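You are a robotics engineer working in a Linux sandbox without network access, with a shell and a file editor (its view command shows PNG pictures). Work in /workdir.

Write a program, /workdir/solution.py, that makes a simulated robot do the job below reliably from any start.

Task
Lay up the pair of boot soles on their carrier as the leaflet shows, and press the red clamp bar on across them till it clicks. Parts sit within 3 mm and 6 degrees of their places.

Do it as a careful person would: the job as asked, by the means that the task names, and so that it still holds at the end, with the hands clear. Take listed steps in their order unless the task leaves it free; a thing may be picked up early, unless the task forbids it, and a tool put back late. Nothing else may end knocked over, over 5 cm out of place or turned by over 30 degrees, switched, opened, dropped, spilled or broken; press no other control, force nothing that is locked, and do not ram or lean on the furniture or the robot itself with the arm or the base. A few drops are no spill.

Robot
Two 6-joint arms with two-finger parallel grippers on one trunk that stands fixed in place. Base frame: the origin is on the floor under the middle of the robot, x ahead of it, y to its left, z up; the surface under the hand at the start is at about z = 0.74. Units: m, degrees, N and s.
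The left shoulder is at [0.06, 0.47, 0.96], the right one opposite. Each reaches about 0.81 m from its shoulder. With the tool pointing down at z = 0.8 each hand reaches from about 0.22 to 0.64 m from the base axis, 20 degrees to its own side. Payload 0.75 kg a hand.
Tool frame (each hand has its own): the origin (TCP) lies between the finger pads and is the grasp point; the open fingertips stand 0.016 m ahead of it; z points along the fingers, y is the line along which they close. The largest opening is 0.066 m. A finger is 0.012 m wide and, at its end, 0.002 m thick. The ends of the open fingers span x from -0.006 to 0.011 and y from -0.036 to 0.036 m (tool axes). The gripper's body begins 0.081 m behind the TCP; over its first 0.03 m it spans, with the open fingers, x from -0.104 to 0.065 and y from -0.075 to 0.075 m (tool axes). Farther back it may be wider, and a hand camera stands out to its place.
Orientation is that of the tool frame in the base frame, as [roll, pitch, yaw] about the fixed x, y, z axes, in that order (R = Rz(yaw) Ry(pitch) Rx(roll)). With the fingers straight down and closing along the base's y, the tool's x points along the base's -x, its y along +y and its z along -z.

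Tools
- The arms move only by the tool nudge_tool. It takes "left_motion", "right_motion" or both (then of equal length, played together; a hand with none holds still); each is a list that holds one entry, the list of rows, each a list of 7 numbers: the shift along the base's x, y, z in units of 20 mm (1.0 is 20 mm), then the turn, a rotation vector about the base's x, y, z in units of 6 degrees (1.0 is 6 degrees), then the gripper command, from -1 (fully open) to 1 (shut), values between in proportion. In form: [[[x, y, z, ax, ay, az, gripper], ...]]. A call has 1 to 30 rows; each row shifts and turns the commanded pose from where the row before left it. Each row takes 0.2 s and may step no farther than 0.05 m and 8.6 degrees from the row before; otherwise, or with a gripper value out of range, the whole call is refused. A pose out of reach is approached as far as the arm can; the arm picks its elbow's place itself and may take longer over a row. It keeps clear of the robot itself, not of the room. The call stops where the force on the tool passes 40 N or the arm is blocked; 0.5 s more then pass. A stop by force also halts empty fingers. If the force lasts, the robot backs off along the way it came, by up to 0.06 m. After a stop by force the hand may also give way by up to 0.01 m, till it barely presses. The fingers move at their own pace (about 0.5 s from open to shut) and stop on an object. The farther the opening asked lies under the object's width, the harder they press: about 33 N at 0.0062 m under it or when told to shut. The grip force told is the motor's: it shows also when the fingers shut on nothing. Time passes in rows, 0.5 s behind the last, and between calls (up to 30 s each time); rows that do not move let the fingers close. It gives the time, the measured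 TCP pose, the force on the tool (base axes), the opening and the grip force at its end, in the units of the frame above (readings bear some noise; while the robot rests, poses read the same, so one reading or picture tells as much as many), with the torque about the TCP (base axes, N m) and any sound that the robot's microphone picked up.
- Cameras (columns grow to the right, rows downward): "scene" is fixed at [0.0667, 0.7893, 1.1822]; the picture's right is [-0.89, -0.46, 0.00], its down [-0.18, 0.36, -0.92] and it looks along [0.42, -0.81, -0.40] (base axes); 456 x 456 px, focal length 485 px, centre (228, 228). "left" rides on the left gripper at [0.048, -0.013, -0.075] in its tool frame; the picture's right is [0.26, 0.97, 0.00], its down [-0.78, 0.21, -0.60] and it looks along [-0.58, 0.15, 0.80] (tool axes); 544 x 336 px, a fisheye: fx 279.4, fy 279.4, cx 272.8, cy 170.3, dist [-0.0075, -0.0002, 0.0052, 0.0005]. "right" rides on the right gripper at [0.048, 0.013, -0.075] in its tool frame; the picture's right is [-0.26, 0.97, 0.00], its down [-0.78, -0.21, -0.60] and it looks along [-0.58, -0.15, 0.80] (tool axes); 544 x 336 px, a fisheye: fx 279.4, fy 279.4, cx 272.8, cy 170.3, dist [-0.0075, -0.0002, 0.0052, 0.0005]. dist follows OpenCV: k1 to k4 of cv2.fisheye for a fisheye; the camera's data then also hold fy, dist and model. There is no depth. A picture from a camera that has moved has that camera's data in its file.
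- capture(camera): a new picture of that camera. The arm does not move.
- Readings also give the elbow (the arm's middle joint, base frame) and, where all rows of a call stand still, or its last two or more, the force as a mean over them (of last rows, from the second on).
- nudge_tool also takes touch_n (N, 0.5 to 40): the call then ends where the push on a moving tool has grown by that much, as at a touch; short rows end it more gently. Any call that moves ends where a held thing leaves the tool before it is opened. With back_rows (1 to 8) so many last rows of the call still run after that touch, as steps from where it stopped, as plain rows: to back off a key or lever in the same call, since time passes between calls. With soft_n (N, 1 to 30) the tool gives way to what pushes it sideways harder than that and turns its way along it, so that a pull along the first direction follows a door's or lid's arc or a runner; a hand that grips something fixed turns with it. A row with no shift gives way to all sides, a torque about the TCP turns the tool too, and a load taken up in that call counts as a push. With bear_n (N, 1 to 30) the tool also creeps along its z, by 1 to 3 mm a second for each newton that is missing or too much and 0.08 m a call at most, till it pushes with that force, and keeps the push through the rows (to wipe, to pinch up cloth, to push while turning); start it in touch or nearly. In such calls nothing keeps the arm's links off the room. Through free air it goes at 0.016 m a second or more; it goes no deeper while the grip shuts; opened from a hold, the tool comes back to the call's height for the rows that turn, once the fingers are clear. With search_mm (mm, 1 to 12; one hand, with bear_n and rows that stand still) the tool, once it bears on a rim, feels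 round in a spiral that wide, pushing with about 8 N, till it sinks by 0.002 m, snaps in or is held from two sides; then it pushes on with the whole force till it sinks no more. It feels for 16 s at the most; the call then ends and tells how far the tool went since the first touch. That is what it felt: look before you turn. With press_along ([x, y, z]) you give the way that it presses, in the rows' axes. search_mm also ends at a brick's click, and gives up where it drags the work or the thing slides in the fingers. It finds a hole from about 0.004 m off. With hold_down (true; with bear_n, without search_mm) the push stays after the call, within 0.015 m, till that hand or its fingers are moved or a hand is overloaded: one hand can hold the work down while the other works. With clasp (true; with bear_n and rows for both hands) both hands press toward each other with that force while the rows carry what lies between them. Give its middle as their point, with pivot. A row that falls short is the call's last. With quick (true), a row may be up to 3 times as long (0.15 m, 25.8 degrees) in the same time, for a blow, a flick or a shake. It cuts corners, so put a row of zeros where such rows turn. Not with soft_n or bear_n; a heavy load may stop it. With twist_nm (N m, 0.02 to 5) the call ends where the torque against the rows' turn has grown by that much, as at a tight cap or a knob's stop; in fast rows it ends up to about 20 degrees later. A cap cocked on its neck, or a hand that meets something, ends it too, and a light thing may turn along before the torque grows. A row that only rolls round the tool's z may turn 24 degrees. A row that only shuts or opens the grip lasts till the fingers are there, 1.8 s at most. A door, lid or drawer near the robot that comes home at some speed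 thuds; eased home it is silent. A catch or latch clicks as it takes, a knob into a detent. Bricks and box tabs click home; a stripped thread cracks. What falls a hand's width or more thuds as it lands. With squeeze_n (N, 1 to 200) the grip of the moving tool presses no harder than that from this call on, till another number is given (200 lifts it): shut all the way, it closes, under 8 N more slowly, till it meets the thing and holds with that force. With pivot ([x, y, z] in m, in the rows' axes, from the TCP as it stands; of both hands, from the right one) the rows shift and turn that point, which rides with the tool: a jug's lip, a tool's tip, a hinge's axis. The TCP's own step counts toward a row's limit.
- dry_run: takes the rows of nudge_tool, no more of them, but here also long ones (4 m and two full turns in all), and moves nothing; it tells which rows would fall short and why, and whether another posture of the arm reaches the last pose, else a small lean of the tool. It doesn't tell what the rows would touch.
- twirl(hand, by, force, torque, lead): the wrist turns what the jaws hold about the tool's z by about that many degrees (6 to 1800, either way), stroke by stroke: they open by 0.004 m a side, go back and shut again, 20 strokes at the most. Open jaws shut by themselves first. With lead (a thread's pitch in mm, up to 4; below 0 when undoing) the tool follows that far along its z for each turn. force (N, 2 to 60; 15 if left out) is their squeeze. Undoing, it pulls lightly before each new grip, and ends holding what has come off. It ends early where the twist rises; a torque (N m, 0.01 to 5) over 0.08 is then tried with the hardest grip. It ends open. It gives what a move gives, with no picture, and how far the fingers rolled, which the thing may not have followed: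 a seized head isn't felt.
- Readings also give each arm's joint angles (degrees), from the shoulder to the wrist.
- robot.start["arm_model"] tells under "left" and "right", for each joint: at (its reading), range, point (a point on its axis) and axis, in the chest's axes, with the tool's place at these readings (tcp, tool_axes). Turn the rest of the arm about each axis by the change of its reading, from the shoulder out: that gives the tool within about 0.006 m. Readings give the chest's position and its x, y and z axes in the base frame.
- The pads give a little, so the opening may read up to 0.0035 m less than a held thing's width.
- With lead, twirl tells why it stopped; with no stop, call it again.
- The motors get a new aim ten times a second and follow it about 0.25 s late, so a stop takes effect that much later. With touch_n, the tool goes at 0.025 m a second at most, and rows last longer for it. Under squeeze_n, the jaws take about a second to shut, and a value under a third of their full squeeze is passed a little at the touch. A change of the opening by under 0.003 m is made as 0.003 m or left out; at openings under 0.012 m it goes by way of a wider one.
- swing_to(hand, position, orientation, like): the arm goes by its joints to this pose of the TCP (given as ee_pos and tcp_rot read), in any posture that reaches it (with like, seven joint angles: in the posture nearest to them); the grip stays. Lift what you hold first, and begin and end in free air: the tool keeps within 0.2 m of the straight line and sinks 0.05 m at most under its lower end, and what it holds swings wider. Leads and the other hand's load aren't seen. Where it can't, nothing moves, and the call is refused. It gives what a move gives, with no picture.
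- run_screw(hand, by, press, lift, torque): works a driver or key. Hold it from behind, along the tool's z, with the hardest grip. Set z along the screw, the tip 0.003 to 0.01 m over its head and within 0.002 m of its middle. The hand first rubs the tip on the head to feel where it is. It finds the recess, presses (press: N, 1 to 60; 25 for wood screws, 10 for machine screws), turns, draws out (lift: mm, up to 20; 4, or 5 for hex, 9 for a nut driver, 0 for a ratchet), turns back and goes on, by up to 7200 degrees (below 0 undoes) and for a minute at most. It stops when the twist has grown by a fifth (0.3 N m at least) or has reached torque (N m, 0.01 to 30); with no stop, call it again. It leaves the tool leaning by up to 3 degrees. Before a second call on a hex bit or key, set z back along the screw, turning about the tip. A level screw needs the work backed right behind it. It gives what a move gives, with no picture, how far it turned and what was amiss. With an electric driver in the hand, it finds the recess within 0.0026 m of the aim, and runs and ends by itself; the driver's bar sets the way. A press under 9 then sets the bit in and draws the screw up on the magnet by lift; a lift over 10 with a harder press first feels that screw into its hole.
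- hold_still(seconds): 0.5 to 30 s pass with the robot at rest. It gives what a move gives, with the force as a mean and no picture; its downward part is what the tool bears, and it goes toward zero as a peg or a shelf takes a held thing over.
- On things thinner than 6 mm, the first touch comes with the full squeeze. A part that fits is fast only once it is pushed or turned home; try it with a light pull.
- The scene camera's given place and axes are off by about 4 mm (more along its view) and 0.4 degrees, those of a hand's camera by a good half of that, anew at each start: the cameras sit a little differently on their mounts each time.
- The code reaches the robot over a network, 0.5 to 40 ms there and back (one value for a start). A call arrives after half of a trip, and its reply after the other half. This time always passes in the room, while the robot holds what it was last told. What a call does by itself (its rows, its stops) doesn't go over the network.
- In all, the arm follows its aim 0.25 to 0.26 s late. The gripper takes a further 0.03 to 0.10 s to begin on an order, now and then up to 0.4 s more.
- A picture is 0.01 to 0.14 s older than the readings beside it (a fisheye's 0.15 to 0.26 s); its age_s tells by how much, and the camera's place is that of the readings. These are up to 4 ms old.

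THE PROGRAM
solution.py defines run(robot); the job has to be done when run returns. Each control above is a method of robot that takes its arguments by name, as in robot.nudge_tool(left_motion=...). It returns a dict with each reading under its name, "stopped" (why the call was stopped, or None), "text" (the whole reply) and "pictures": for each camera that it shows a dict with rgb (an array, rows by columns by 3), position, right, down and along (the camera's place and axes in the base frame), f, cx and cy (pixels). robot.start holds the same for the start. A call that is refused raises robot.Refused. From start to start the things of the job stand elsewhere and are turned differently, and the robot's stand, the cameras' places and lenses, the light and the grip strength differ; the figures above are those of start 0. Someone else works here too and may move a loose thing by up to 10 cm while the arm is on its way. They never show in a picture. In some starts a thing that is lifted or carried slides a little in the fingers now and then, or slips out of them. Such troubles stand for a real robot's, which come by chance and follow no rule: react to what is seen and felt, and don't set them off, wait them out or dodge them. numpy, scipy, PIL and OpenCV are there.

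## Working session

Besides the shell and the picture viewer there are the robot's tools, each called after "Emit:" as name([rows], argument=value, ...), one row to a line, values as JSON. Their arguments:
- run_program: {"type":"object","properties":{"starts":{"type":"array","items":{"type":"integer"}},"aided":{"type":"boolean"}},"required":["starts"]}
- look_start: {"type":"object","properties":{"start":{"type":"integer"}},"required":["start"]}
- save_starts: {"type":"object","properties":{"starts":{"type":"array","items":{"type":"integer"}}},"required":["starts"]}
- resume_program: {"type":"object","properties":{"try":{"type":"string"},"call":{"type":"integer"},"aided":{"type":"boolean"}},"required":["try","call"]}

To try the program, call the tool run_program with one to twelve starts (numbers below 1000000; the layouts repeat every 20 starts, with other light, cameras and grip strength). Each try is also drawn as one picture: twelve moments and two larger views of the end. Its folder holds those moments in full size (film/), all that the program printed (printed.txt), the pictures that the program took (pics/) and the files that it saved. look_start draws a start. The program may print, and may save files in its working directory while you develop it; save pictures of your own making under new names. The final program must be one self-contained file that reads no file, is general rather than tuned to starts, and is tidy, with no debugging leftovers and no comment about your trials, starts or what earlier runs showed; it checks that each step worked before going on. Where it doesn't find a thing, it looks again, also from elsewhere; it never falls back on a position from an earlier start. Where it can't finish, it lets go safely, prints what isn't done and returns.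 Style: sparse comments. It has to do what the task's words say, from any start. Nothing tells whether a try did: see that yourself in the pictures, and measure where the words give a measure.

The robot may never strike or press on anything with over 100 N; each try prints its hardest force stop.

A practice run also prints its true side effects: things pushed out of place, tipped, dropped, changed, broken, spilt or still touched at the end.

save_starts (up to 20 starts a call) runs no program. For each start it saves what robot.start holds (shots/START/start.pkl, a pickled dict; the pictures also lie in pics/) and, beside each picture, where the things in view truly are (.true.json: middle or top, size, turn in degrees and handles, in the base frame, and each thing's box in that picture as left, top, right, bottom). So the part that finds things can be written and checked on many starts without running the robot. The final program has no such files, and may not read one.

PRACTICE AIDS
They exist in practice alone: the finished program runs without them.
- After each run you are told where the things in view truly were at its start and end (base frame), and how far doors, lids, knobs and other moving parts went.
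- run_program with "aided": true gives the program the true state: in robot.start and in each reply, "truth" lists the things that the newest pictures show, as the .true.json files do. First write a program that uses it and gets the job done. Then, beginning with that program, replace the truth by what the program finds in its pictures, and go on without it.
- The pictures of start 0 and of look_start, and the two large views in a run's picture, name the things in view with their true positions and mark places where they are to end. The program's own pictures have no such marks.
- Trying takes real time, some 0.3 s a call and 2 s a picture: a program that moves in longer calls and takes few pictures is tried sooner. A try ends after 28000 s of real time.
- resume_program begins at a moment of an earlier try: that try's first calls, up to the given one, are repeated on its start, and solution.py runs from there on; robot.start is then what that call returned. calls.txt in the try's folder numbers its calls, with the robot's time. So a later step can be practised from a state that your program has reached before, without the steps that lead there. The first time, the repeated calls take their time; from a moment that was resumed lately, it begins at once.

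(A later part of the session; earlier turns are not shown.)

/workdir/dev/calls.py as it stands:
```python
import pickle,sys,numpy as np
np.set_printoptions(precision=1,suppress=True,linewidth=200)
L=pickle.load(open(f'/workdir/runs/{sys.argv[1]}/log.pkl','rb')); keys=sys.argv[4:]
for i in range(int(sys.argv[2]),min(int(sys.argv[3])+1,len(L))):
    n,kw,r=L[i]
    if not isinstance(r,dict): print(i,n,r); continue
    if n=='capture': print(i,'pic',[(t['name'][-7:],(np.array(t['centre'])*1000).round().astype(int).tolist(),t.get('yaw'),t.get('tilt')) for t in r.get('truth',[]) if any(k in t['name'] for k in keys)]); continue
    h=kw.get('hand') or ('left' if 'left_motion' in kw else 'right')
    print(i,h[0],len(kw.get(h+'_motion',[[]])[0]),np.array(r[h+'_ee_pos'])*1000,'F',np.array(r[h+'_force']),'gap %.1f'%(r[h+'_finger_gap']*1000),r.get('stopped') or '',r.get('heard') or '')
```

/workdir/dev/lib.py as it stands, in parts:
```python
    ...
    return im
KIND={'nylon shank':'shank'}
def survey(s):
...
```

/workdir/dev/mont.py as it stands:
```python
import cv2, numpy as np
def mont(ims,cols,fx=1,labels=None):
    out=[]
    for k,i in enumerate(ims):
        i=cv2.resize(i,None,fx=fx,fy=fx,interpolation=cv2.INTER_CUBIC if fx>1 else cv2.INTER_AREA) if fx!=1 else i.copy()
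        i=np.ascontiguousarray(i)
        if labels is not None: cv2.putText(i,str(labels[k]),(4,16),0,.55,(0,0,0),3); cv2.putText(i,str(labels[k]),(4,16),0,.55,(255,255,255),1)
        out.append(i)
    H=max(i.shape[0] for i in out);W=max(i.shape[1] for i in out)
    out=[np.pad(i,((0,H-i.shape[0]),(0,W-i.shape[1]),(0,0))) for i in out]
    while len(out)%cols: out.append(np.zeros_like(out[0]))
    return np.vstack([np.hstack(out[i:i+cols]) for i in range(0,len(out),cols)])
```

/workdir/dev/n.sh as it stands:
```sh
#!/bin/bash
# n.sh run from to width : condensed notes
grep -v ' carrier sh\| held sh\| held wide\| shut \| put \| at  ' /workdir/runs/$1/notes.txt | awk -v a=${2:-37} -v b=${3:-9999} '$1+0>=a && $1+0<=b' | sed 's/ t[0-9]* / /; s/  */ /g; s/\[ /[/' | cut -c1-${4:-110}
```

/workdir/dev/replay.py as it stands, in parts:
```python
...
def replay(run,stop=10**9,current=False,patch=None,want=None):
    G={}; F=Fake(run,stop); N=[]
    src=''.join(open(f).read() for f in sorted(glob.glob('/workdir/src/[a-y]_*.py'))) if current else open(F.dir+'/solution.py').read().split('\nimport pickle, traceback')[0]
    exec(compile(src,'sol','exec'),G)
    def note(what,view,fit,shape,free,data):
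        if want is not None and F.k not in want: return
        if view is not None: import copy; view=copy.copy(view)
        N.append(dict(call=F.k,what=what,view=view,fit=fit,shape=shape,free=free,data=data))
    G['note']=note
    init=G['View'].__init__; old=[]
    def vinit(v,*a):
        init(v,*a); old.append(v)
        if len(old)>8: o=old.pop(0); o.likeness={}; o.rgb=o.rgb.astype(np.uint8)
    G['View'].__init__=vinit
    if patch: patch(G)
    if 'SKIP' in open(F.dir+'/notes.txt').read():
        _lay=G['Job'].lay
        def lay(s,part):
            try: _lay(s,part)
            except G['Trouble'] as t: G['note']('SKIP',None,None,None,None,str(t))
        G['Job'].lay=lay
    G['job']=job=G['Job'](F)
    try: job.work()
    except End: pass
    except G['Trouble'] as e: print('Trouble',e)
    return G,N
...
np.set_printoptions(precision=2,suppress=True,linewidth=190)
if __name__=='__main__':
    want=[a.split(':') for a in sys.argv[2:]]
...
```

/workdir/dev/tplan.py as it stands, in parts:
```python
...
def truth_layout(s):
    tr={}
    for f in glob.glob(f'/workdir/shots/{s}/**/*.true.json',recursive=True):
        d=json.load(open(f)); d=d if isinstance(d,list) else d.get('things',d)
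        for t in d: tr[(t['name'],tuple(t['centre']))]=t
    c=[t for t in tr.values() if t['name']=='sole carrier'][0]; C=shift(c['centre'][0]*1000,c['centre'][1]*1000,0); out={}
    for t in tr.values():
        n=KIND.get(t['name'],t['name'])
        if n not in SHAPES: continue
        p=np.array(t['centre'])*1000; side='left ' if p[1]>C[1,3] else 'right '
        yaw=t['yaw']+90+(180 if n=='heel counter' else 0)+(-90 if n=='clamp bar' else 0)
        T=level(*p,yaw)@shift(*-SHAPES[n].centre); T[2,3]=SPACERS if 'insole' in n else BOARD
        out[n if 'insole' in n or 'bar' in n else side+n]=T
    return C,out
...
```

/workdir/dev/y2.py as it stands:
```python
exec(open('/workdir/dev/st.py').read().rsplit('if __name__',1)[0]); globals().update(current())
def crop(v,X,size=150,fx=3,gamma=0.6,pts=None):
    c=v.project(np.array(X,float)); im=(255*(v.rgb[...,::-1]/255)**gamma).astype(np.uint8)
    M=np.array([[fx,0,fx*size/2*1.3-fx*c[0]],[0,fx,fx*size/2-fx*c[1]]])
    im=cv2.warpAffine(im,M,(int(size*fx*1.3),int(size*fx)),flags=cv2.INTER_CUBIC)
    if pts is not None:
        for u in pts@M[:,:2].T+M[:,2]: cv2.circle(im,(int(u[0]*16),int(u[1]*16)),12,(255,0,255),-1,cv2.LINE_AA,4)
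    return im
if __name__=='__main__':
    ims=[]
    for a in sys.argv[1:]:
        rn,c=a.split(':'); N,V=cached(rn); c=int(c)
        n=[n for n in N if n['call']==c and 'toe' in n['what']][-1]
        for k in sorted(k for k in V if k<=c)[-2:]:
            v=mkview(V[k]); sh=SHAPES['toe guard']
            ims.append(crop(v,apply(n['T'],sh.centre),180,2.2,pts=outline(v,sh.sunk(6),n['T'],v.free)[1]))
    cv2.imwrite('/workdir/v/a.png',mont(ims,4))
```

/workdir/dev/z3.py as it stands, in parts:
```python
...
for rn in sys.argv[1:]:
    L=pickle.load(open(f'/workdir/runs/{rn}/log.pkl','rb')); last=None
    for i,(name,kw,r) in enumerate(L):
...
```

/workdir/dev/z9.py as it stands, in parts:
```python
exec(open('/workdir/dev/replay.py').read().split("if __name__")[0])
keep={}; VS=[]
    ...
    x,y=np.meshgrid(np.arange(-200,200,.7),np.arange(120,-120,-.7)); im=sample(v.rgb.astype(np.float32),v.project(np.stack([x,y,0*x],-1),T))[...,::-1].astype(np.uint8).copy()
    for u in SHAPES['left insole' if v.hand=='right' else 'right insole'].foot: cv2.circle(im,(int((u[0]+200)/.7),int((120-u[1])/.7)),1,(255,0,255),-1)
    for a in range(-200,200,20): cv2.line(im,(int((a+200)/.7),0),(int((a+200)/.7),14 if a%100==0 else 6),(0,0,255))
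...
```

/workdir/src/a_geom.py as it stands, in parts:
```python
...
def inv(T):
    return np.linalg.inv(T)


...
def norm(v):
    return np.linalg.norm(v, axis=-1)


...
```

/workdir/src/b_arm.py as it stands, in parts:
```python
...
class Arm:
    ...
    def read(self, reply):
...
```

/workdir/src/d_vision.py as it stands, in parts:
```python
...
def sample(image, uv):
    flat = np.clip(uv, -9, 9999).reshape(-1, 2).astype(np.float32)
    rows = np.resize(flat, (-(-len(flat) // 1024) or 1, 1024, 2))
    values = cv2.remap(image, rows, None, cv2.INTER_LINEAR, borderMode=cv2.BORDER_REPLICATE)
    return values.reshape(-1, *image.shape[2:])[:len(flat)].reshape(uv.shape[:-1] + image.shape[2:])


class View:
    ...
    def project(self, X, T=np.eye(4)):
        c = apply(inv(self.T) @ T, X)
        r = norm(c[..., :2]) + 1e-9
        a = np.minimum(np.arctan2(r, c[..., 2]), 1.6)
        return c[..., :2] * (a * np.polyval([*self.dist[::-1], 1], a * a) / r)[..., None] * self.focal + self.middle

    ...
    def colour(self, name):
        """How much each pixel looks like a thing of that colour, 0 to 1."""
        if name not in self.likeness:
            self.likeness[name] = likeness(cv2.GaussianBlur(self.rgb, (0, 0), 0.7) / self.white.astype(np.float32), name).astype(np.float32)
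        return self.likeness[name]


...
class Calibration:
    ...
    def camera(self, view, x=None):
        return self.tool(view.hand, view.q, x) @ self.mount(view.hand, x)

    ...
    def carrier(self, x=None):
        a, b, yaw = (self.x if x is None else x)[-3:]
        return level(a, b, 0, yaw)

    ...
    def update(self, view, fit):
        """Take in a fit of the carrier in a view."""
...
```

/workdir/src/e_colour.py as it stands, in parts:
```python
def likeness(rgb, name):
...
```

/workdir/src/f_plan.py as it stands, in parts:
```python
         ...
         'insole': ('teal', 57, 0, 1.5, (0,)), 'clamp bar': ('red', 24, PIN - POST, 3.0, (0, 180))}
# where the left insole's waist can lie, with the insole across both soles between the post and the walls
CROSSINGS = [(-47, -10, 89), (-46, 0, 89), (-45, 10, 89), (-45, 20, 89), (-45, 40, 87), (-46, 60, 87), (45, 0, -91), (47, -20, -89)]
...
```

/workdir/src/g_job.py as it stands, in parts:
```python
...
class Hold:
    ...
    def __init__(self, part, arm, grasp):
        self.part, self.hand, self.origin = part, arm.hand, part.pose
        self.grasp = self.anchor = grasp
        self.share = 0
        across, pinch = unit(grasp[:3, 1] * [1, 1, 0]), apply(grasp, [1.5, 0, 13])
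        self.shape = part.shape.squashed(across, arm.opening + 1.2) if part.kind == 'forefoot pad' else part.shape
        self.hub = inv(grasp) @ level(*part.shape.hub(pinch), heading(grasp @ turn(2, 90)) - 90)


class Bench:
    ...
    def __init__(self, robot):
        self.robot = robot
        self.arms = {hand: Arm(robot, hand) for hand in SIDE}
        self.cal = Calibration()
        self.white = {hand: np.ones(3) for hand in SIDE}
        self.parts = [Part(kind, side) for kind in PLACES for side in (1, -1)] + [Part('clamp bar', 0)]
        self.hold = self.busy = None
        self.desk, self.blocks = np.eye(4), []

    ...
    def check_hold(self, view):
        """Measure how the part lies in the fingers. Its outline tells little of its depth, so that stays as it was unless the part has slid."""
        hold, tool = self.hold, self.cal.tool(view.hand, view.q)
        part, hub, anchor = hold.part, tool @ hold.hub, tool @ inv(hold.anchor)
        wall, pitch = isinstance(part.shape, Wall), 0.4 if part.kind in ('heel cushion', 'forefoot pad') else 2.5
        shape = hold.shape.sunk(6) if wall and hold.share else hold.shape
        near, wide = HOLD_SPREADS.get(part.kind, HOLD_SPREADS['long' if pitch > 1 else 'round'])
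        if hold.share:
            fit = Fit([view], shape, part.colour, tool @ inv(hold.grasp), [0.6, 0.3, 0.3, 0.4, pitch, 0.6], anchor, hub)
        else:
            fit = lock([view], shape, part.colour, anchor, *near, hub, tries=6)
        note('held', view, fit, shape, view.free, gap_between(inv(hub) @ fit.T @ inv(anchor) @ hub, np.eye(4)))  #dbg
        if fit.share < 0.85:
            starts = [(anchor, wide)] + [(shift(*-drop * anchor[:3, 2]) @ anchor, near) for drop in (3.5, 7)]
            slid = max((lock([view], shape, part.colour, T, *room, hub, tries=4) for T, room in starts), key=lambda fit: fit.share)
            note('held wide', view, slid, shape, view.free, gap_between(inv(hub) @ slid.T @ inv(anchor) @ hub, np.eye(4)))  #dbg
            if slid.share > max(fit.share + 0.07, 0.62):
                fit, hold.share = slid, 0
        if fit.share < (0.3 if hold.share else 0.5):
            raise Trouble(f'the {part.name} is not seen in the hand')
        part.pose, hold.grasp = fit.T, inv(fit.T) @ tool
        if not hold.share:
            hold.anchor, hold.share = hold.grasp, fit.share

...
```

View /workdir/v/a.png

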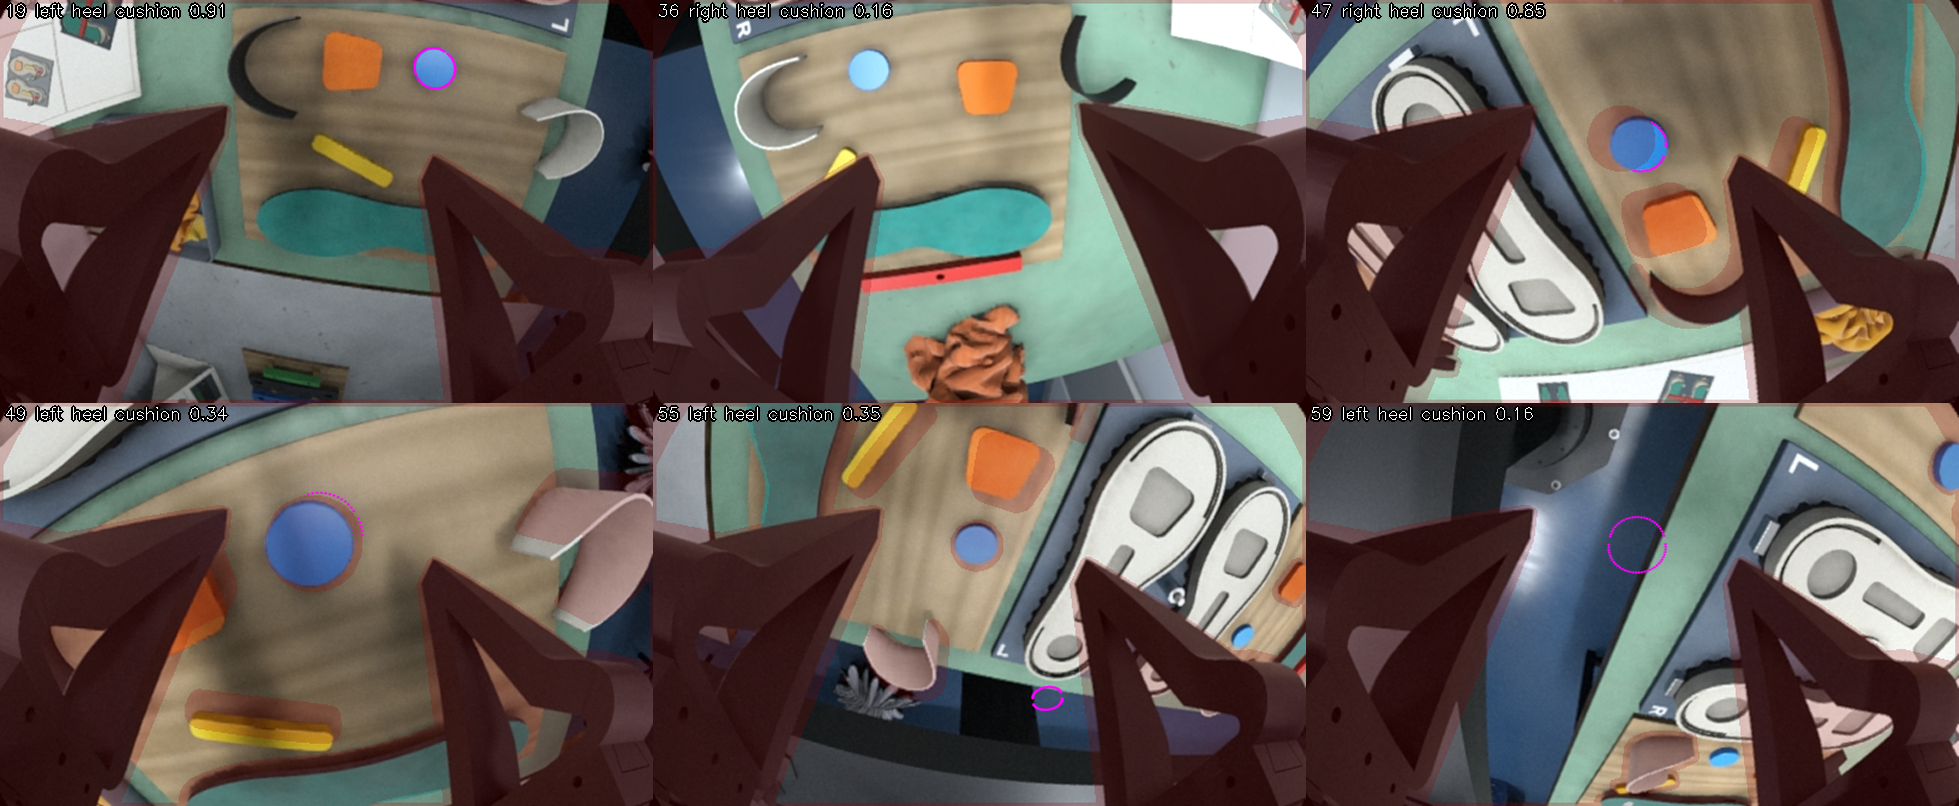

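```bash
cd /workdir && cat > dev/z10.py <<'E'
exec(open('/workdir/dev/replay.py').read().split("if __name__")[0])
VS={}
def patch(G):
    pic=G['Job'].picture
    def picture(s,hand):
        v=pic(s,hand); VS[s.robot.k]=v; return v
    G['Job'].picture=picture
G,N=replay('021_start52',80,patch=patch,want=[]); job=G['job']; globals().update({k:v for k,v in G.items() if k not in('run','note')})
ims=[]
C=job.cal.carrier()
for k in (32,34,36,76,78,80):
    if k not in VS: print(k,list(VS)); continue
    v=VS[k]; v.rgb=v.rgb.astype(np.float32); v.likeness={}; v.T=job.cal.camera(v)
    uv=v.project(np.array([[-30,-195,759.]]),C); c=sample(v.rgb,uv)[0]; r,g,b=np.log(c/v.white+6); print(k,uv,c,v.white,'red',r-g,'blue',b-g,sample(v.colour('blue'),uv))
    ims.append(np.hstack([v.rgb[...,::-1],np.dstack([v.colour('blue')*255]*3)]).astype(np.uint8))
cv2.imwrite('/workdir/v/a.png',mont(ims,2))
E
python3 dev/z10.py
```

```text
32 [[225.2  147.37]] [131.32 223.7  254.58] [1.   1.02 0.99] red -0.49731445 blue 0.1562357 [0.54]
34 [[384.49  98.19]] [38.19 41.28 39.88] [1.   1.02 0.99] red -0.052321672 blue -0.0033202171 [0.]
36 [[180.17  58.6 ]] [160.16 225.16 254.94] [1.   1.02 0.99] red -0.31302786 blue 0.15127277 [0.31]
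76 [[237.19  39.73]] [184.72 241.72 255.  ] [1.   1.02 0.99] red -0.24432182 blue 0.082344055 [0.01]
78 [[360.06 115.16]] [ 58.01 105.81 139.89] [1.   1.02 0.99] red -0.54120445 blue 0.29536438 [0.96]
80 [[266.23 195.42]] [108.46 209.   254.78] [1.   1.02 0.99] red -0.61329794 blue 0.22310162 [1.]
```

View /workdir/v/a.png

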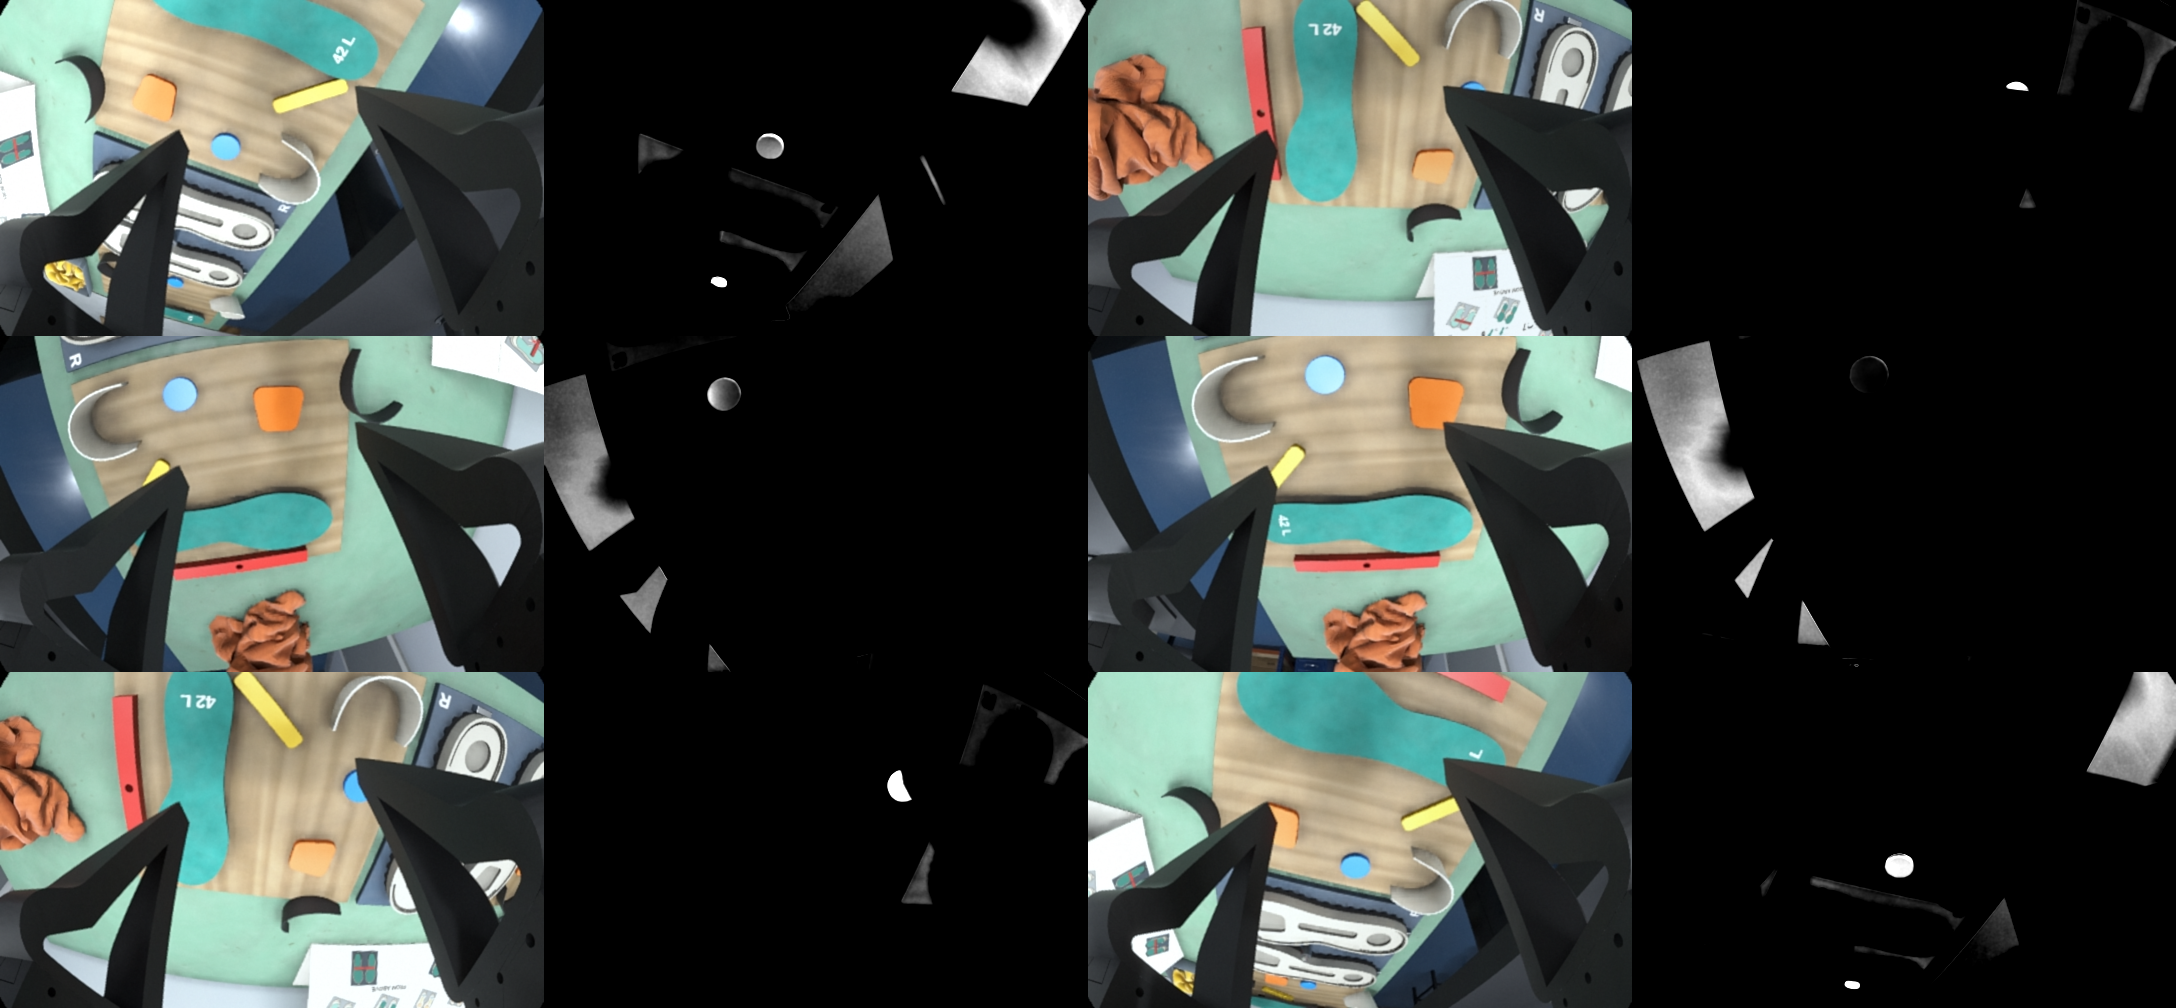

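```bash
cd /workdir && ls /tmp/cache_* ; df -h /tmp | tail -1; cat > dev/cs.py <<'E'
"""collect colours of parts at their true places"""
exec(open('/workdir/dev/replay.py').read().split("if __name__")[0])
def collect(rn):
    out=[]; log=pickle.load(open(f'/workdir/runs/{rn}/log.pkl','rb'))
    def patch(G):
        look=G['Job'].look
        def lk(s,hand):
            v=look(s,hand); k=s.robot.k; tr=log[k][2].get('truth',[])
            c=[t for t in tr if t['name']=='sole carrier']
            if c: lk.c=c[0]
            if not hasattr(lk,'c') or k<12: return v
            C=G['level'](lk.c['centre'][0]*1000,lk.c['centre'][1]*1000,0,lk.c['yaw']+90); W=s.cal.carrier()@np.linalg.inv(C)
            for t in tr:
                n={'nylon shank':'shank'}.get(t['name'],t['name'])
                if n not in ('heel cushion','shank','forefoot pad','left insole','right insole','clamp bar') or t.get('tilt',0)>10: continue
                p=np.array(t['centre'])*1000+[0,0,4]
                if any(u is not t and 'insole' in u['name'] and 20>u['centre'][2]*1000-p[2]>0 and abs(u['centre'][1]*1000-p[1])<50 for u in tr): continue
                if n=='clamp bar': p=p+50*np.array([np.cos(np.radians(t['yaw'])),np.sin(np.radians(t['yaw'])),0])
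                P=G['apply'](W,p+np.array([[0,0,0],[3,0,0],[-3,0,0],[0,3,0],[0,-3,0]]))
                uv=v.project(P); d=np.linalg.norm(P[0]-v.T[:3,3])
                if d>420 or not (G['sample'](cv2.erode(v.free,np.ones((7,7),np.uint8)),uv)>0).all(): continue
                rgb=G['sample'](cv2.GaussianBlur(v.rgb.astype(np.float32),(0,0),.7),uv)
                if np.ptp(rgb,axis=0).max()<30: out.append((rn,k,n,rgb.mean(0),v.white,uv[0]))
            return v
        G['Job'].look=lk
    try: replay(rn,patch=patch,want=[])
    except TypeError: pass
    pickle.dump(out,open(f'/tmp/col_{rn}.pkl','wb'))
for rn in sys.argv[1:]: collect(rn)
E
time (ls runs | grep '^021\|^020' | xargs -P2 -n1 python3 dev/cs.py)
```

```text
/tmp/cache_018_start0.pkl
/tmp/cache_018_start3.pkl
/tmp/cache_018_start7.pkl
/tmp/cache_019_start0.pkl
/tmp/cache_019_start14.pkl
/tmp/cache_019_start3.pkl
/tmp/cache_019_start5.pkl
/tmp/cache_019_start7.pkl
/tmp/cache_019_start8.pkl
/dev/vda        252G  4.6G   77G   6% /
Trouble there is no way to take the clamp bar
real	4m8.227s
user	7m16.784s
sys	0m36.002s
```

```bash
cd /workdir && cat > dev/cs2.py <<'E'
exec(open('/workdir/dev/lib.py').read())
D=[x for f in glob.glob('/tmp/col_*.pkl') for x in pickle.load(open(f,'rb'))]
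col={'heel cushion':'blue','shank':'yellow','forefoot pad':'orange','left insole':'teal','right insole':'teal','clamp bar':'red'}
for c in ('blue','yellow','orange','teal','red'):
    X=[x for x in D if col[x[2]]==c]; rgb=np.array([x[3] for x in X]); w=np.array([x[4] for x in X]); L=likeness(rgb/w,c)
    r,g,b=np.log(rgb/w+6).T
    print(c,len(X),'share<0.5: %.3f'%(L<.5).mean(),'red',np.percentile(r-g,[1,5,50,95,99]),'blue',np.percentile(b-g,[1,5,50,95,99]),'light',np.percentile(np.exp((r+g+b)/3),[1,5,50,95,99]))
    bad=[k for k in np.argsort(L) if L[k]<.6]
    for k in bad[::max(1,len(bad)//14)]: print('   ',X[k][0],X[k][1],rgb[k].astype(int),'%.2f %.2f L%.2f'%((r-g)[k],(b-g)[k],L[k]))
E
python3 dev/cs2.py
```

```text
blue 500 share<0.5: 0.070 red [-1.15 -1.11 -0.83 -0.37 -0.28] blue [0.14 0.33 0.49 0.56 0.58] light [ 50.46  69.38 126.67 181.44 204.17]
    020_start24 358 [ 50 122 111] -0.83 -0.01 L0.00
    020_start37 57 [17 51 76] -1.08 0.58 L0.00
    020_start37 67 [15 49 73] -1.11 0.58 L0.00
    020_start37 61 [15 49 73] -1.13 0.58 L0.00
    020_start37 73 [17 53 79] -1.10 0.58 L0.00
    020_start37 51 [22 67 99] -1.14 0.59 L0.07
    020_start37 78 [25 65 97] -1.02 0.58 L0.11
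    021_start42 69 [ 20  72 127] -1.13 0.57 L0.15
    021_start56 52 [ 24  71 120] -1.01 0.57 L0.20
    021_start42 48 [ 23  75 131] -1.04 0.56 L0.27
    021_start52 36 [160 225 254] -0.31 0.15 L0.30
    020_start37 97 [ 25  83 140] -1.02 0.55 L0.41
    020_start24 70 [ 26  88 145] -1.06 0.55 L0.51
    020_start24 52 [ 29  87 142] -1.00 0.55 L0.55
    021_start50 73 [ 29  88 148] -1.01 0.56 L0.60
yellow 554 share<0.5: 0.023 red [-0.79 -0.07  0.11  0.16  0.17] blue [-1.37 -1.27 -0.9  -0.55 -0.01] light [ 48.42  64.92 156.27 201.15 211.98]
    020_start24 295 [34 87 79] -0.84 -0.01 L0.00
    020_start24 316 [ 60 140 128] -0.82 -0.01 L0.00
    020_start37 519 [ 70 152 142] -0.71 -0.00 L0.00
    020_start37 515 [ 67 144 135] -0.70 -0.00 L0.00
    020_start24 360 [29 74 68] -0.82 -0.00 L0.00
    020_start24 358 [40 94 86] -0.78 -0.01 L0.00
    020_start24 332 [ 53 122 111] -0.77 -0.01 L0.00
    020_start24 330 [36 86 78] -0.80 -0.02 L0.00
    020_start37 542 [ 93 166 132] -0.78 0.01 L0.00
    020_start37 556 [22 63 60] -0.87 0.01 L0.00
    020_start37 558 [32 81 76] -0.80 -0.00 L0.00
    021_start51 213 [254 241 141] -0.05 -0.41 L0.48
    021_start51 219 [254 253 148] -0.10 -0.41 L0.49
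orange 546 share<0.5: 0.040 red [0.1  0.27 0.54 0.63 0.65] blue [-0.87 -0.85 -0.76 -0.42 -0.32] light [ 61.12  88.1  126.43 174.24 196.51]
    021_start51 179 [253 206 138] 0.15 -0.32 L0.00
    020_start24 295 [ 54 126 117] -0.80 -0.00 L0.00
    021_start51 135 [254 210 130] 0.08 -0.35 L0.00
    020_start24 332 [30 76 70] -0.81 0.00 L0.00
    021_start51 175 [254 198 120] 0.14 -0.37 L0.00
    020_start37 558 [24 65 61] -0.84 0.00 L0.00
    021_start51 223 [254 213 139] 0.07 -0.30 L0.00
    021_start51 223 [254 209 134] 0.09 -0.32 L0.00
    021_start52 24 [254 232 162] 0.11 -0.32 L0.00
    021_start51 221 [254 192 121] 0.17 -0.33 L0.07
    021_start51 213 [254 190 124] 0.18 -0.31 L0.10
    020_start37 542 [254 165  75] 0.18 -0.52 L0.11
    021_start52 88 [253 208 144] 0.21 -0.32 L0.25
    021_start51 188 [253 196 122] 0.20 -0.38 L0.25
    020_start37 80 [253 161  81] 0.20 -0.43 L0.26
    021_start51 24 [254 186 116] 0.20 -0.34 L0.26
    021_start51 186 [254 195 119] 0.21 -0.40 L0.31
    021_start52 84 [241 197 135] 0.22 -0.33 L0.32
    020_start37 369 [254 158  82] 0.22 -0.41 L0.36
    020_start37 302 [254 157  80] 0.23 -0.42 L0.42
    021_start52 78 [250 199 133] 0.24 -0.36 L0.49
    021_start51 193 [251 187 121] 0.24 -0.34 L0.49
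    021_start51 102 [254 186 112] 0.26 -0.41 L0.60
teal 218 share<0.5: 0.069 red [-0.88 -0.87 -0.83  0.76  1.04] blue [-0.02 -0.01 -0.    0.01  0.02] light [ 55.14  62.66 107.08 136.88 156.22]
    020_start37 596 [186  63  59] 1.05 -0.00 L0.00
    020_start37 601 [189  61  57] 1.08 -0.02 L0.00
    020_start37 594 [152  50  48] 1.04 0.00 L0.00
    020_start37 615 [229  90  85] 0.91 0.00 L0.00
    020_start37 625 [209  98  95] 0.75 0.03 L0.00
    020_start37 625 [215 103  99] 0.73 0.02 L0.00
    020_start37 623 [212  75  70] 1.00 -0.01 L0.00
    020_start37 620 [183 101  99] 0.59 0.03 L0.00
    020_start37 620 [198  70  65] 1.01 -0.00 L0.00
    020_start37 618 [195 102  99] 0.64 0.03 L0.00
    020_start37 618 [198  78  74] 0.90 0.01 L0.00
    020_start37 605 [217  75  70] 1.03 -0.01 L0.00
    020_start37 615 [220  90  86] 0.87 0.01 L0.00
    020_start37 613 [164  58  54] 1.00 -0.00 L0.00
    020_start37 613 [185  65  60] 1.01 -0.01 L0.00
red 207 share<0.5: 0.000 red [0.65 0.7  0.91 1.07 1.13] blue [-0.03 -0.02  0.01  0.02  0.03] light [ 50.63  90.6  119.58 144.13 149.57]
```

```bash
cd /workdir && sed -i "s/    except End: pass/    except (End,TypeError): pass/" dev/replay.py && (python3 dev/st.py 021_start42 021_start55 & python3 dev/st.py 021_start56 021_start51 020_start37; wait); cat dev/y8.py; dev/n.sh 021_start42 236 276 150 | grep -v ' carrier '
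```

```text
exec(open('/workdir/dev/y2.py').read().rsplit('if __name__',1)[0])
import types,os
kind=sys.argv[1]; verbose=len(sys.argv)>2 and sys.argv[2]=='v'
runs=[a for a in sys.argv[2:] if a!='v'] or ['019_start%d'%k for k in (0,3,5,7,8,14)]
E=[]; LOGN=[]; SH=[]; lost=0
def note(what,view,fit,shape,free,data): LOGN.append((what,fit.share,data))
current_G=Bench.check_hold.__globals__; current_G['note']=note
def seqs(rn):
    f=f'/tmp/seq_{rn}_{kind}.pkl'
    if os.path.exists(f): return pickle.load(open(f,'rb'))
    N,V=cached(rn); out=[]
    for i,n in enumerate(N):
        if n['what']=='plan': lean=n['data'][3]
        if n['what']=='shut': cur=None; opening=n['data'][0]
        if n['what']=='held' and kind in n['part']:
            if cur is None: cur=[]; out.append((lean,opening,cur))
            cur.append(dict(n,v=V[n['call']],poke=any(m['what']=='poke' and m['call']==n['call'] for m in N[i:i+5])))
    pickle.dump(out,open(f,'wb')); return out
for rn in runs:
  for lean,opening,cur in seqs(rn):
    hold=None; line=''
    for n in cur:
        d=n['v']; v=mkview(d); v.T=n['viewT']; tool=n['tool']
        if hold is None:
            fr=tool@shift(*FINGERTIP); anchor=inv(fr@twist(n['data'])@inv(fr))@n['T']
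            part=Part(kind,1 if 'left' in n['part'] else -1 if 'right' in n['part'] else 0); part.pose=anchor
            hold=Hold(part,types.SimpleNamespace(hand=v.hand,opening=opening),inv(anchor)@tool)
        me=types.SimpleNamespace(hold=hold,cal=types.SimpleNamespace(tool=lambda h,q:tool))
        LOGN.clear()
        try: Bench.check_hold(me,v)
        except Trouble as t: lost+=1; line+=' %d LOST'%n['call']; continue
        s='/'.join('%.2f'%l[1] for l in LOGN)
        if n is cur[0]: SH.append(hold.share); line+=' '+s+str(LOGN[-1][2].round(1))
        if n['poke'] and 'carrier' in d:
            rel=inv(d['carrier'])@d['T']@inv(v.T)@part.pose
            P=apply(rel,np.vstack(hold.shape.cells)); c=apply(rel,part.shape.centre); c[2]=(P[:,2].min()+P[:,2].max())/2
            car=[t for t in n['truth'] if 'carrier' in t['name']]
            if not car: continue
            C=level(*np.array(car[0]['centre'][:2])*1000,0,car[0]['yaw']+90)
            t=min([t for t in n['truth'] if kind in t['name']],key=lambda t:norm(apply(inv(C),np.array(t['centre'])*1000)-c))
            if norm(c[:2])>150: continue
            e=np.r_[c-apply(inv(C),np.array(t['centre'])*1000),wrap(heading(rel)+heading(C)-t['yaw'],90)*(kind!='heel cushion'),tilt(rel)-t['tilt']]; E.append(np.r_[e,lean])
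            if line.count('\n')<2 or n is cur[-1]: line+='\n      %d %s %s t%d'%(n['call'],s,e.round(1),t['tilt'])
    if verbose: print(rn[4:],cur[0]['call'],n['part'][0],v.hand[0],lean,line)
E=np.array(E); print(kind,'lost',lost,'share',np.percentile(SH,[10,50]))
for nm,m in(('pos',E[:,5]>=0),('neg',E[:,5]<0)):
    if m.any(): print('  ',nm,m.sum(),'median',np.median(E[m,:5],0),'rms',np.sqrt((E[m,:5]**2).mean(0)))
236 left toe guard sh0.72 n225 [-0.82 -0.19 0.65 -0.15 0.1 0.88 0.72 0.19]
236 inspect [-0.82 -0.19 0.65 -0.15 0.1 0.88 0.72]
236 plan right toe guard right 5.3 40
240 right toe guard sh0.72 n176 [-0.14 -0.51 -0.07 -0.56 -0.62 -0.41 0.72 6.29]
251 poke [1.63 1.54 1.3 1.97 -2.46 2.91 -0.7 ]
255 poke [-0.9 -1.31 -1.28 2.06 4.09 5.51 0.3 ]
259 poke [1.67 -1.87 -0.46 2.41 6.59 6.98 -1.4 ]
263 poke [-0.64 0.42 0.44 1.03 7.18 7.44 0.4 ]
267 poke [-1.28 1.13 -0.37 1.62 3.37 4.58 -0.2 ]
274 right toe guard sh0.65 n224 [-2.05 -0.82 7.36 -0.76 -0.95 -0.06 0.65 1.21]
274 inspect [-2.05 -0.82 7.36 -0.76 -0.95 -0.06 0.65]
276 right toe guard sh0.68 n344 [-2.61 -1.84 7.66 -0.78 -0.04 -2.53 0.68 0.78]
276 inspect [-2.61 -1.84 7.66 -0.78 -0.04 -2.53 0.68]
276 TROUBLE the right toe guard does not sit in its place
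```

```bash
cd /workdir && grep -h ' held\| poke\| shut\| at ' runs/021_start42/notes.txt | awk '$1>240' | cut -c1-120; python3 dev/calls.py 021_start42 240 272 toe | grep pic | cut -c1-200; echo; grep -h ' held\| poke\| shut\| at ' runs/021_start56/notes.txt | awk '$1>260' | cut -c1-120; python3 dev/calls.py 021_start56 260 300 toe | grep pic | cut -c1-200; python3 dev/replay.py 021_start42 245:held 248:held 251:held 255:held 259:held 267:held
```

```text
242 t546 at  [ 0.96 -0.42  1.29  0.01  0.07 -0.05]
243 t547 shut  2.1 33.1
245 t550 held sh0.79 n97 [-1.23  0.6  -2.09  0.36  0.84  0.2 ]
245 t550 held wide sh0.79 n98 [-1.43  0.46 -2.42  0.24  0.82  0.33]
249 t564 held sh0.55 n63 [ 0.24  0.08 -0.04 -0.07 -1.94  0.06]
249 t564 held wide sh0.60 n64 [-0.04 -0.08 -3.11  0.42  0.66  3.45]
251 t567 held sh0.68 n63 [ 0.24  0.17 -0.14  0.24 -2.6  -0.08]
251 t567 held wide sh0.77 n64 [-0.92 -0.44 -4.78  0.29  1.55  2.23]
251 t567 poke  [ 1.63  1.54  1.3   1.97 -2.46  2.91 -0.7 ]
253 t570 held sh0.71 n64 [-0.01 -0.05  0.07 -0.03 -0.11  0.34]
253 t570 held wide sh0.73 n64 [-0.54 -0.34 -1.56 -0.38  0.9   1.19]
255 t573 held sh0.72 n64 [ 0.19 -0.01  0.1  -0.2   0.67  0.64]
255 t573 held wide sh0.78 n64 [ 0.56  0.26  2.15 -0.41 -1.17 -0.36]
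255 t573 poke  [-0.9  -1.31 -1.28  2.06  4.09  5.51  0.3 ]
257 t576 held sh0.69 n64 [ 0.04 -0.01  0.05 -0.08  0.05  0.31]
257 t576 held wide sh0.69 n64 [ 0.26  0.15  1.34 -0.04 -1.16 -0.25]
259 t579 held sh0.74 n64 [ 0.16  0.    0.1  -0.14  0.54  0.67]
259 t579 held wide sh0.76 n64 [ 0.56  0.27  1.55 -0.13 -0.49  0.06]
259 t579 poke  [ 1.67 -1.87 -0.46  2.41  6.59  6.98 -1.4 ]
261 t581 held sh0.72 n64 [ 0.06  0.03  0.03 -0.12  0.35  0.08]
261 t581 held wide sh0.72 n64 [ 0.39  0.27  1.64 -0.18 -1.03 -0.62]
263 t584 held sh0.72 n64 [ 0.12 -0.01  0.07 -0.06  0.46  0.5 ]
263 t584 held wide sh0.75 n64 [-0.27 -0.15 -1.57 -0.39  1.83  1.5 ]
263 t584 poke  [-0.64  0.42  0.44  1.03  7.18  7.44  0.4 ]
265 t586 held sh0.67 n64 [-0.02 -0.04  0.06 -0.06 -0.14  0.26]
265 t586 held wide sh0.68 n64 [ 0.26  0.16  1.37  0.   -1.26 -0.32]
267 t589 held sh0.71 n64 [ 0.09 -0.01  0.09 -0.12  0.45  0.55]
267 t589 held wide sh0.74 n64 [ 0.48  0.24  1.69 -0.31 -0.84  0.03]
267 t589 poke  [-1.28  1.13 -0.37  1.62  3.37  4.58 -0.2 ]
240 pic [('e guard', [605, 62, 789], -96.0, 0), ('e guard', [660, -200, 764], 177.0, 7)]
245 pic [('e guard', [605, 62, 789], -96.0, 0), ('e guard', [660, -202, 789], 177.0, 8)]
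249 pic [('e guard', [605, 62, 789], -96.0, 0), ('e guard', [605, -56, 804], -83.0, 2)]
251 pic [('e guard', [605, 62, 789], -96.0, 0), ('e guard', [605, -55, 791], -82.0, 2)]
253 pic [('e guard', [605, 62, 789], -96.0, 0), ('e guard', [605, -55, 808], -83.0, 2)]
255 pic [('e guard', [605, 62, 789], -96.0, 0), ('e guard', [604, -59, 796], -86.0, 2)]
257 pic [('e guard', [605, 62, 789], -96.0, 0), ('e guard', [604, -59, 807], -86.0, 2)]
259 pic [('e guard', [605, 62, 789], -96.0, 0), ('e guard', [605, -57, 796], -85.0, 2)]
261 pic [('e guard', [605, 62, 789], -96.0, 0), ('e guard', [606, -58, 804], -85.0, 2)]
263 pic [('e guard', [605, 62, 789], -96.0, 0), ('e guard', [603, -56, 798], -84.0, 2)]
265 pic [('e guard', [605, 62, 789], -96.0, 0), ('e guard', [604, -56, 805], -84.0, 3)]
267 pic [('e guard', [605, 62, 789], -96.0, 0), ('e guard', [603, -57, 796], -85.0, 2)]
272 pic [('e guard', [605, 62, 789], -96.0, 0), ('e guard', [604, -57, 795], -85.0, 0)]

266 t601 at  [ 1.23 -0.11 -0.2  -0.04 -0.15  0.13]
267 t602 shut  2.2 33.0
269 t604 held sh0.79 n97 [-1.97  0.64 -1.51  1.45 -0.14 -1.84]
269 t604 held wide sh0.79 n97 [-2.06  0.5  -1.9   1.4   0.03 -1.66]
272 t617 held sh0.71 n61 [ 0.04 -0.03 -0.02  0.15 -0.5  -0.06]
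272 t617 held wide sh0.69 n61 [-0.24 -0.25 -1.77  0.47  1.33  0.82]
274 t620 held sh0.77 n61 [ 0.03  0.   -0.01  0.07 -0.31 -0.06]
274 t620 held wide sh0.78 n61 [-0.24 -0.3  -1.62  0.11  1.07  0.76]
274 t620 poke  [0.81 1.17 0.15 1.37 5.35 7.18 0.5 ]
276 t622 held sh0.67 n61 [ 0.11 -0.05  0.04  0.11 -0.74  0.38]
276 t622 held wide sh0.72 n62 [-0.44 -0.59 -3.51  0.32  2.71  2.51]
278 t625 held sh0.80 n60 [-0.06 -0.03 -0.05  0.18 -0.46 -0.44]
278 t625 held wide sh0.82 n61 [-0.76 -0.79 -3.75  0.04  2.48  1.05]
278 t625 poke  [-2.31  3.72 -0.24  4.36 -3.8  -1.51 -1.  ]
280 t627 held sh0.63 n61 [ 0.09 -0.05 -0.    0.1  -0.49  0.03]
280 t627 held wide sh0.71 n61 [-0.56 -0.69 -4.09  0.29  3.46  2.25]
282 t630 held sh0.74 n61 [ 0.04  0.    0.02 -0.03 -0.15 -0.07]
282 t630 held wide sh0.77 n60 [ 0.32  0.41  3.33 -0.07 -3.57 -1.89]
282 t630 poke  [-1.86  0.73  0.44  2.28 -1.42  0.07  1.1 ]
284 t633 held sh0.65 n62 [-0.15 -0.04 -0.    0.09 -0.4  -0.36]
284 t633 held wide sh0.68 n60 [ 0.12  0.33  2.65  0.06 -3.1  -1.78]
286 t636 held sh0.75 n60 [-0.1   0.01 -0.01 -0.03 -0.01 -0.48]
286 t636 held wide sh0.77 n61 [ 0.24  0.34  2.64 -0.25 -2.52 -1.8 ]
286 t636 poke  [ 0.36  2.09  0.1   2.04 -1.92  1.04  1.2 ]
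288 t638 held sh0.70 n61 [-0.02  0.01  0.01 -0.13  0.23 -0.02]
288 t638 held wide sh0.72 n61 [ 0.06  0.09  0.88 -0.38 -0.7  -0.49]
290 t641 held sh0.73 n60 [-0.05  0.   -0.01 -0.08 -0.09 -0.38]
290 t641 held wide sh0.76 n61 [-0.34 -0.45 -1.32 -0.52  0.51  0.03]
290 t641 poke  [ 2.15 -1.76 -0.72  2.66  4.46  4.94 -0.3 ]
292 t643 held sh0.68 n62 [ 0.03 -0.    0.02 -0.06 -0.04  0.16]
292 t643 held wide sh0.69 n62 [ 0.12  0.06  0.53 -0.21 -0.44  0.04]
294 t646 held sh0.74 n60 [ 0.03 -0.01 -0.01 -0.03 -0.1  -0.38]
294 t646 held wide sh0.77 n61 [ 0.38  0.15  1.76 -0.6  -1.65 -0.4 ]
294 t646 poke  [-0.76  1.13  0.28  1.37 -1.71  1.04  4.8 ]
260 pic [('e guard', [555, 8, 789], -97.0, 0), ('e guard', [612, -253, 764], -176.0, 8)]
264 pic [('e guard', [555, 8, 789], -97.0, 0), ('e guard', [612, -253, 764], -176.0, 8)]
269 pic [('e guard', [555, 8, 789], -97.0, 0), ('e guard', [612, -255, 787], -179.0, 9)]
272 pic [('e guard', [555, 8, 789], -97.0, 0), ('e guard', [556, -109, 810], -84.0, 2)]
274 pic [('e guard', [555, 8, 789], -97.0, 0), ('e guard', [555, -110, 799], -84.0, 2)]
276 pic [('e guard', [555, 8, 789], -97.0, 0), ('e guard', [557, -109, 811], -84.0, 2)]
278 pic [('e guard', [555, 8, 789], -97.0, 0), ('e guard', [554, -109, 793], -85.0, 2)]
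280 pic [('e guard', [555, 8, 789], -97.0, 0), ('e guard', [553, -110, 810], -85.0, 2)]
282 pic [('e guard', [555, 8, 789], -97.0, 0), ('e guard', [555, -114, 799], -86.0, 4)]
284 pic [('e guard', [555, 8, 789], -97.0, 0), ('e guard', [555, -114, 812], -86.0, 4)]
286 pic [('e guard', [555, 8, 789], -97.0, 0), ('e guard', [558, -113, 799], -86.0, 3)]
288 pic [('e guard', [555, 8, 789], -97.0, 0), ('e guard', [557, -112, 816], -86.0, 3)]
290 pic [('e guard', [555, 8, 789], -97.0, 0), ('e guard', [558, -113, 802], -86.0, 4)]
292 pic [('e guard', [555, 8, 789], -97.0, 0), ('e guard', [559, -112, 813], -87.0, 4)]
294 pic [('e guard', [555, 8, 789], -97.0, 0), ('e guard', [556, -114, 799], -86.0, 3)]
299 pic [('e guard', [555, 8, 789], -97.0, 0), ('e guard', [556, -113, 798], -86.0, 3)]Traceback (most recent call last):
  File "/workdir/dev/replay.py", line 57, in <module>
    ims.append(draw(G,c[-1]))
                      ~^^^^
IndexError: list index out of range
```

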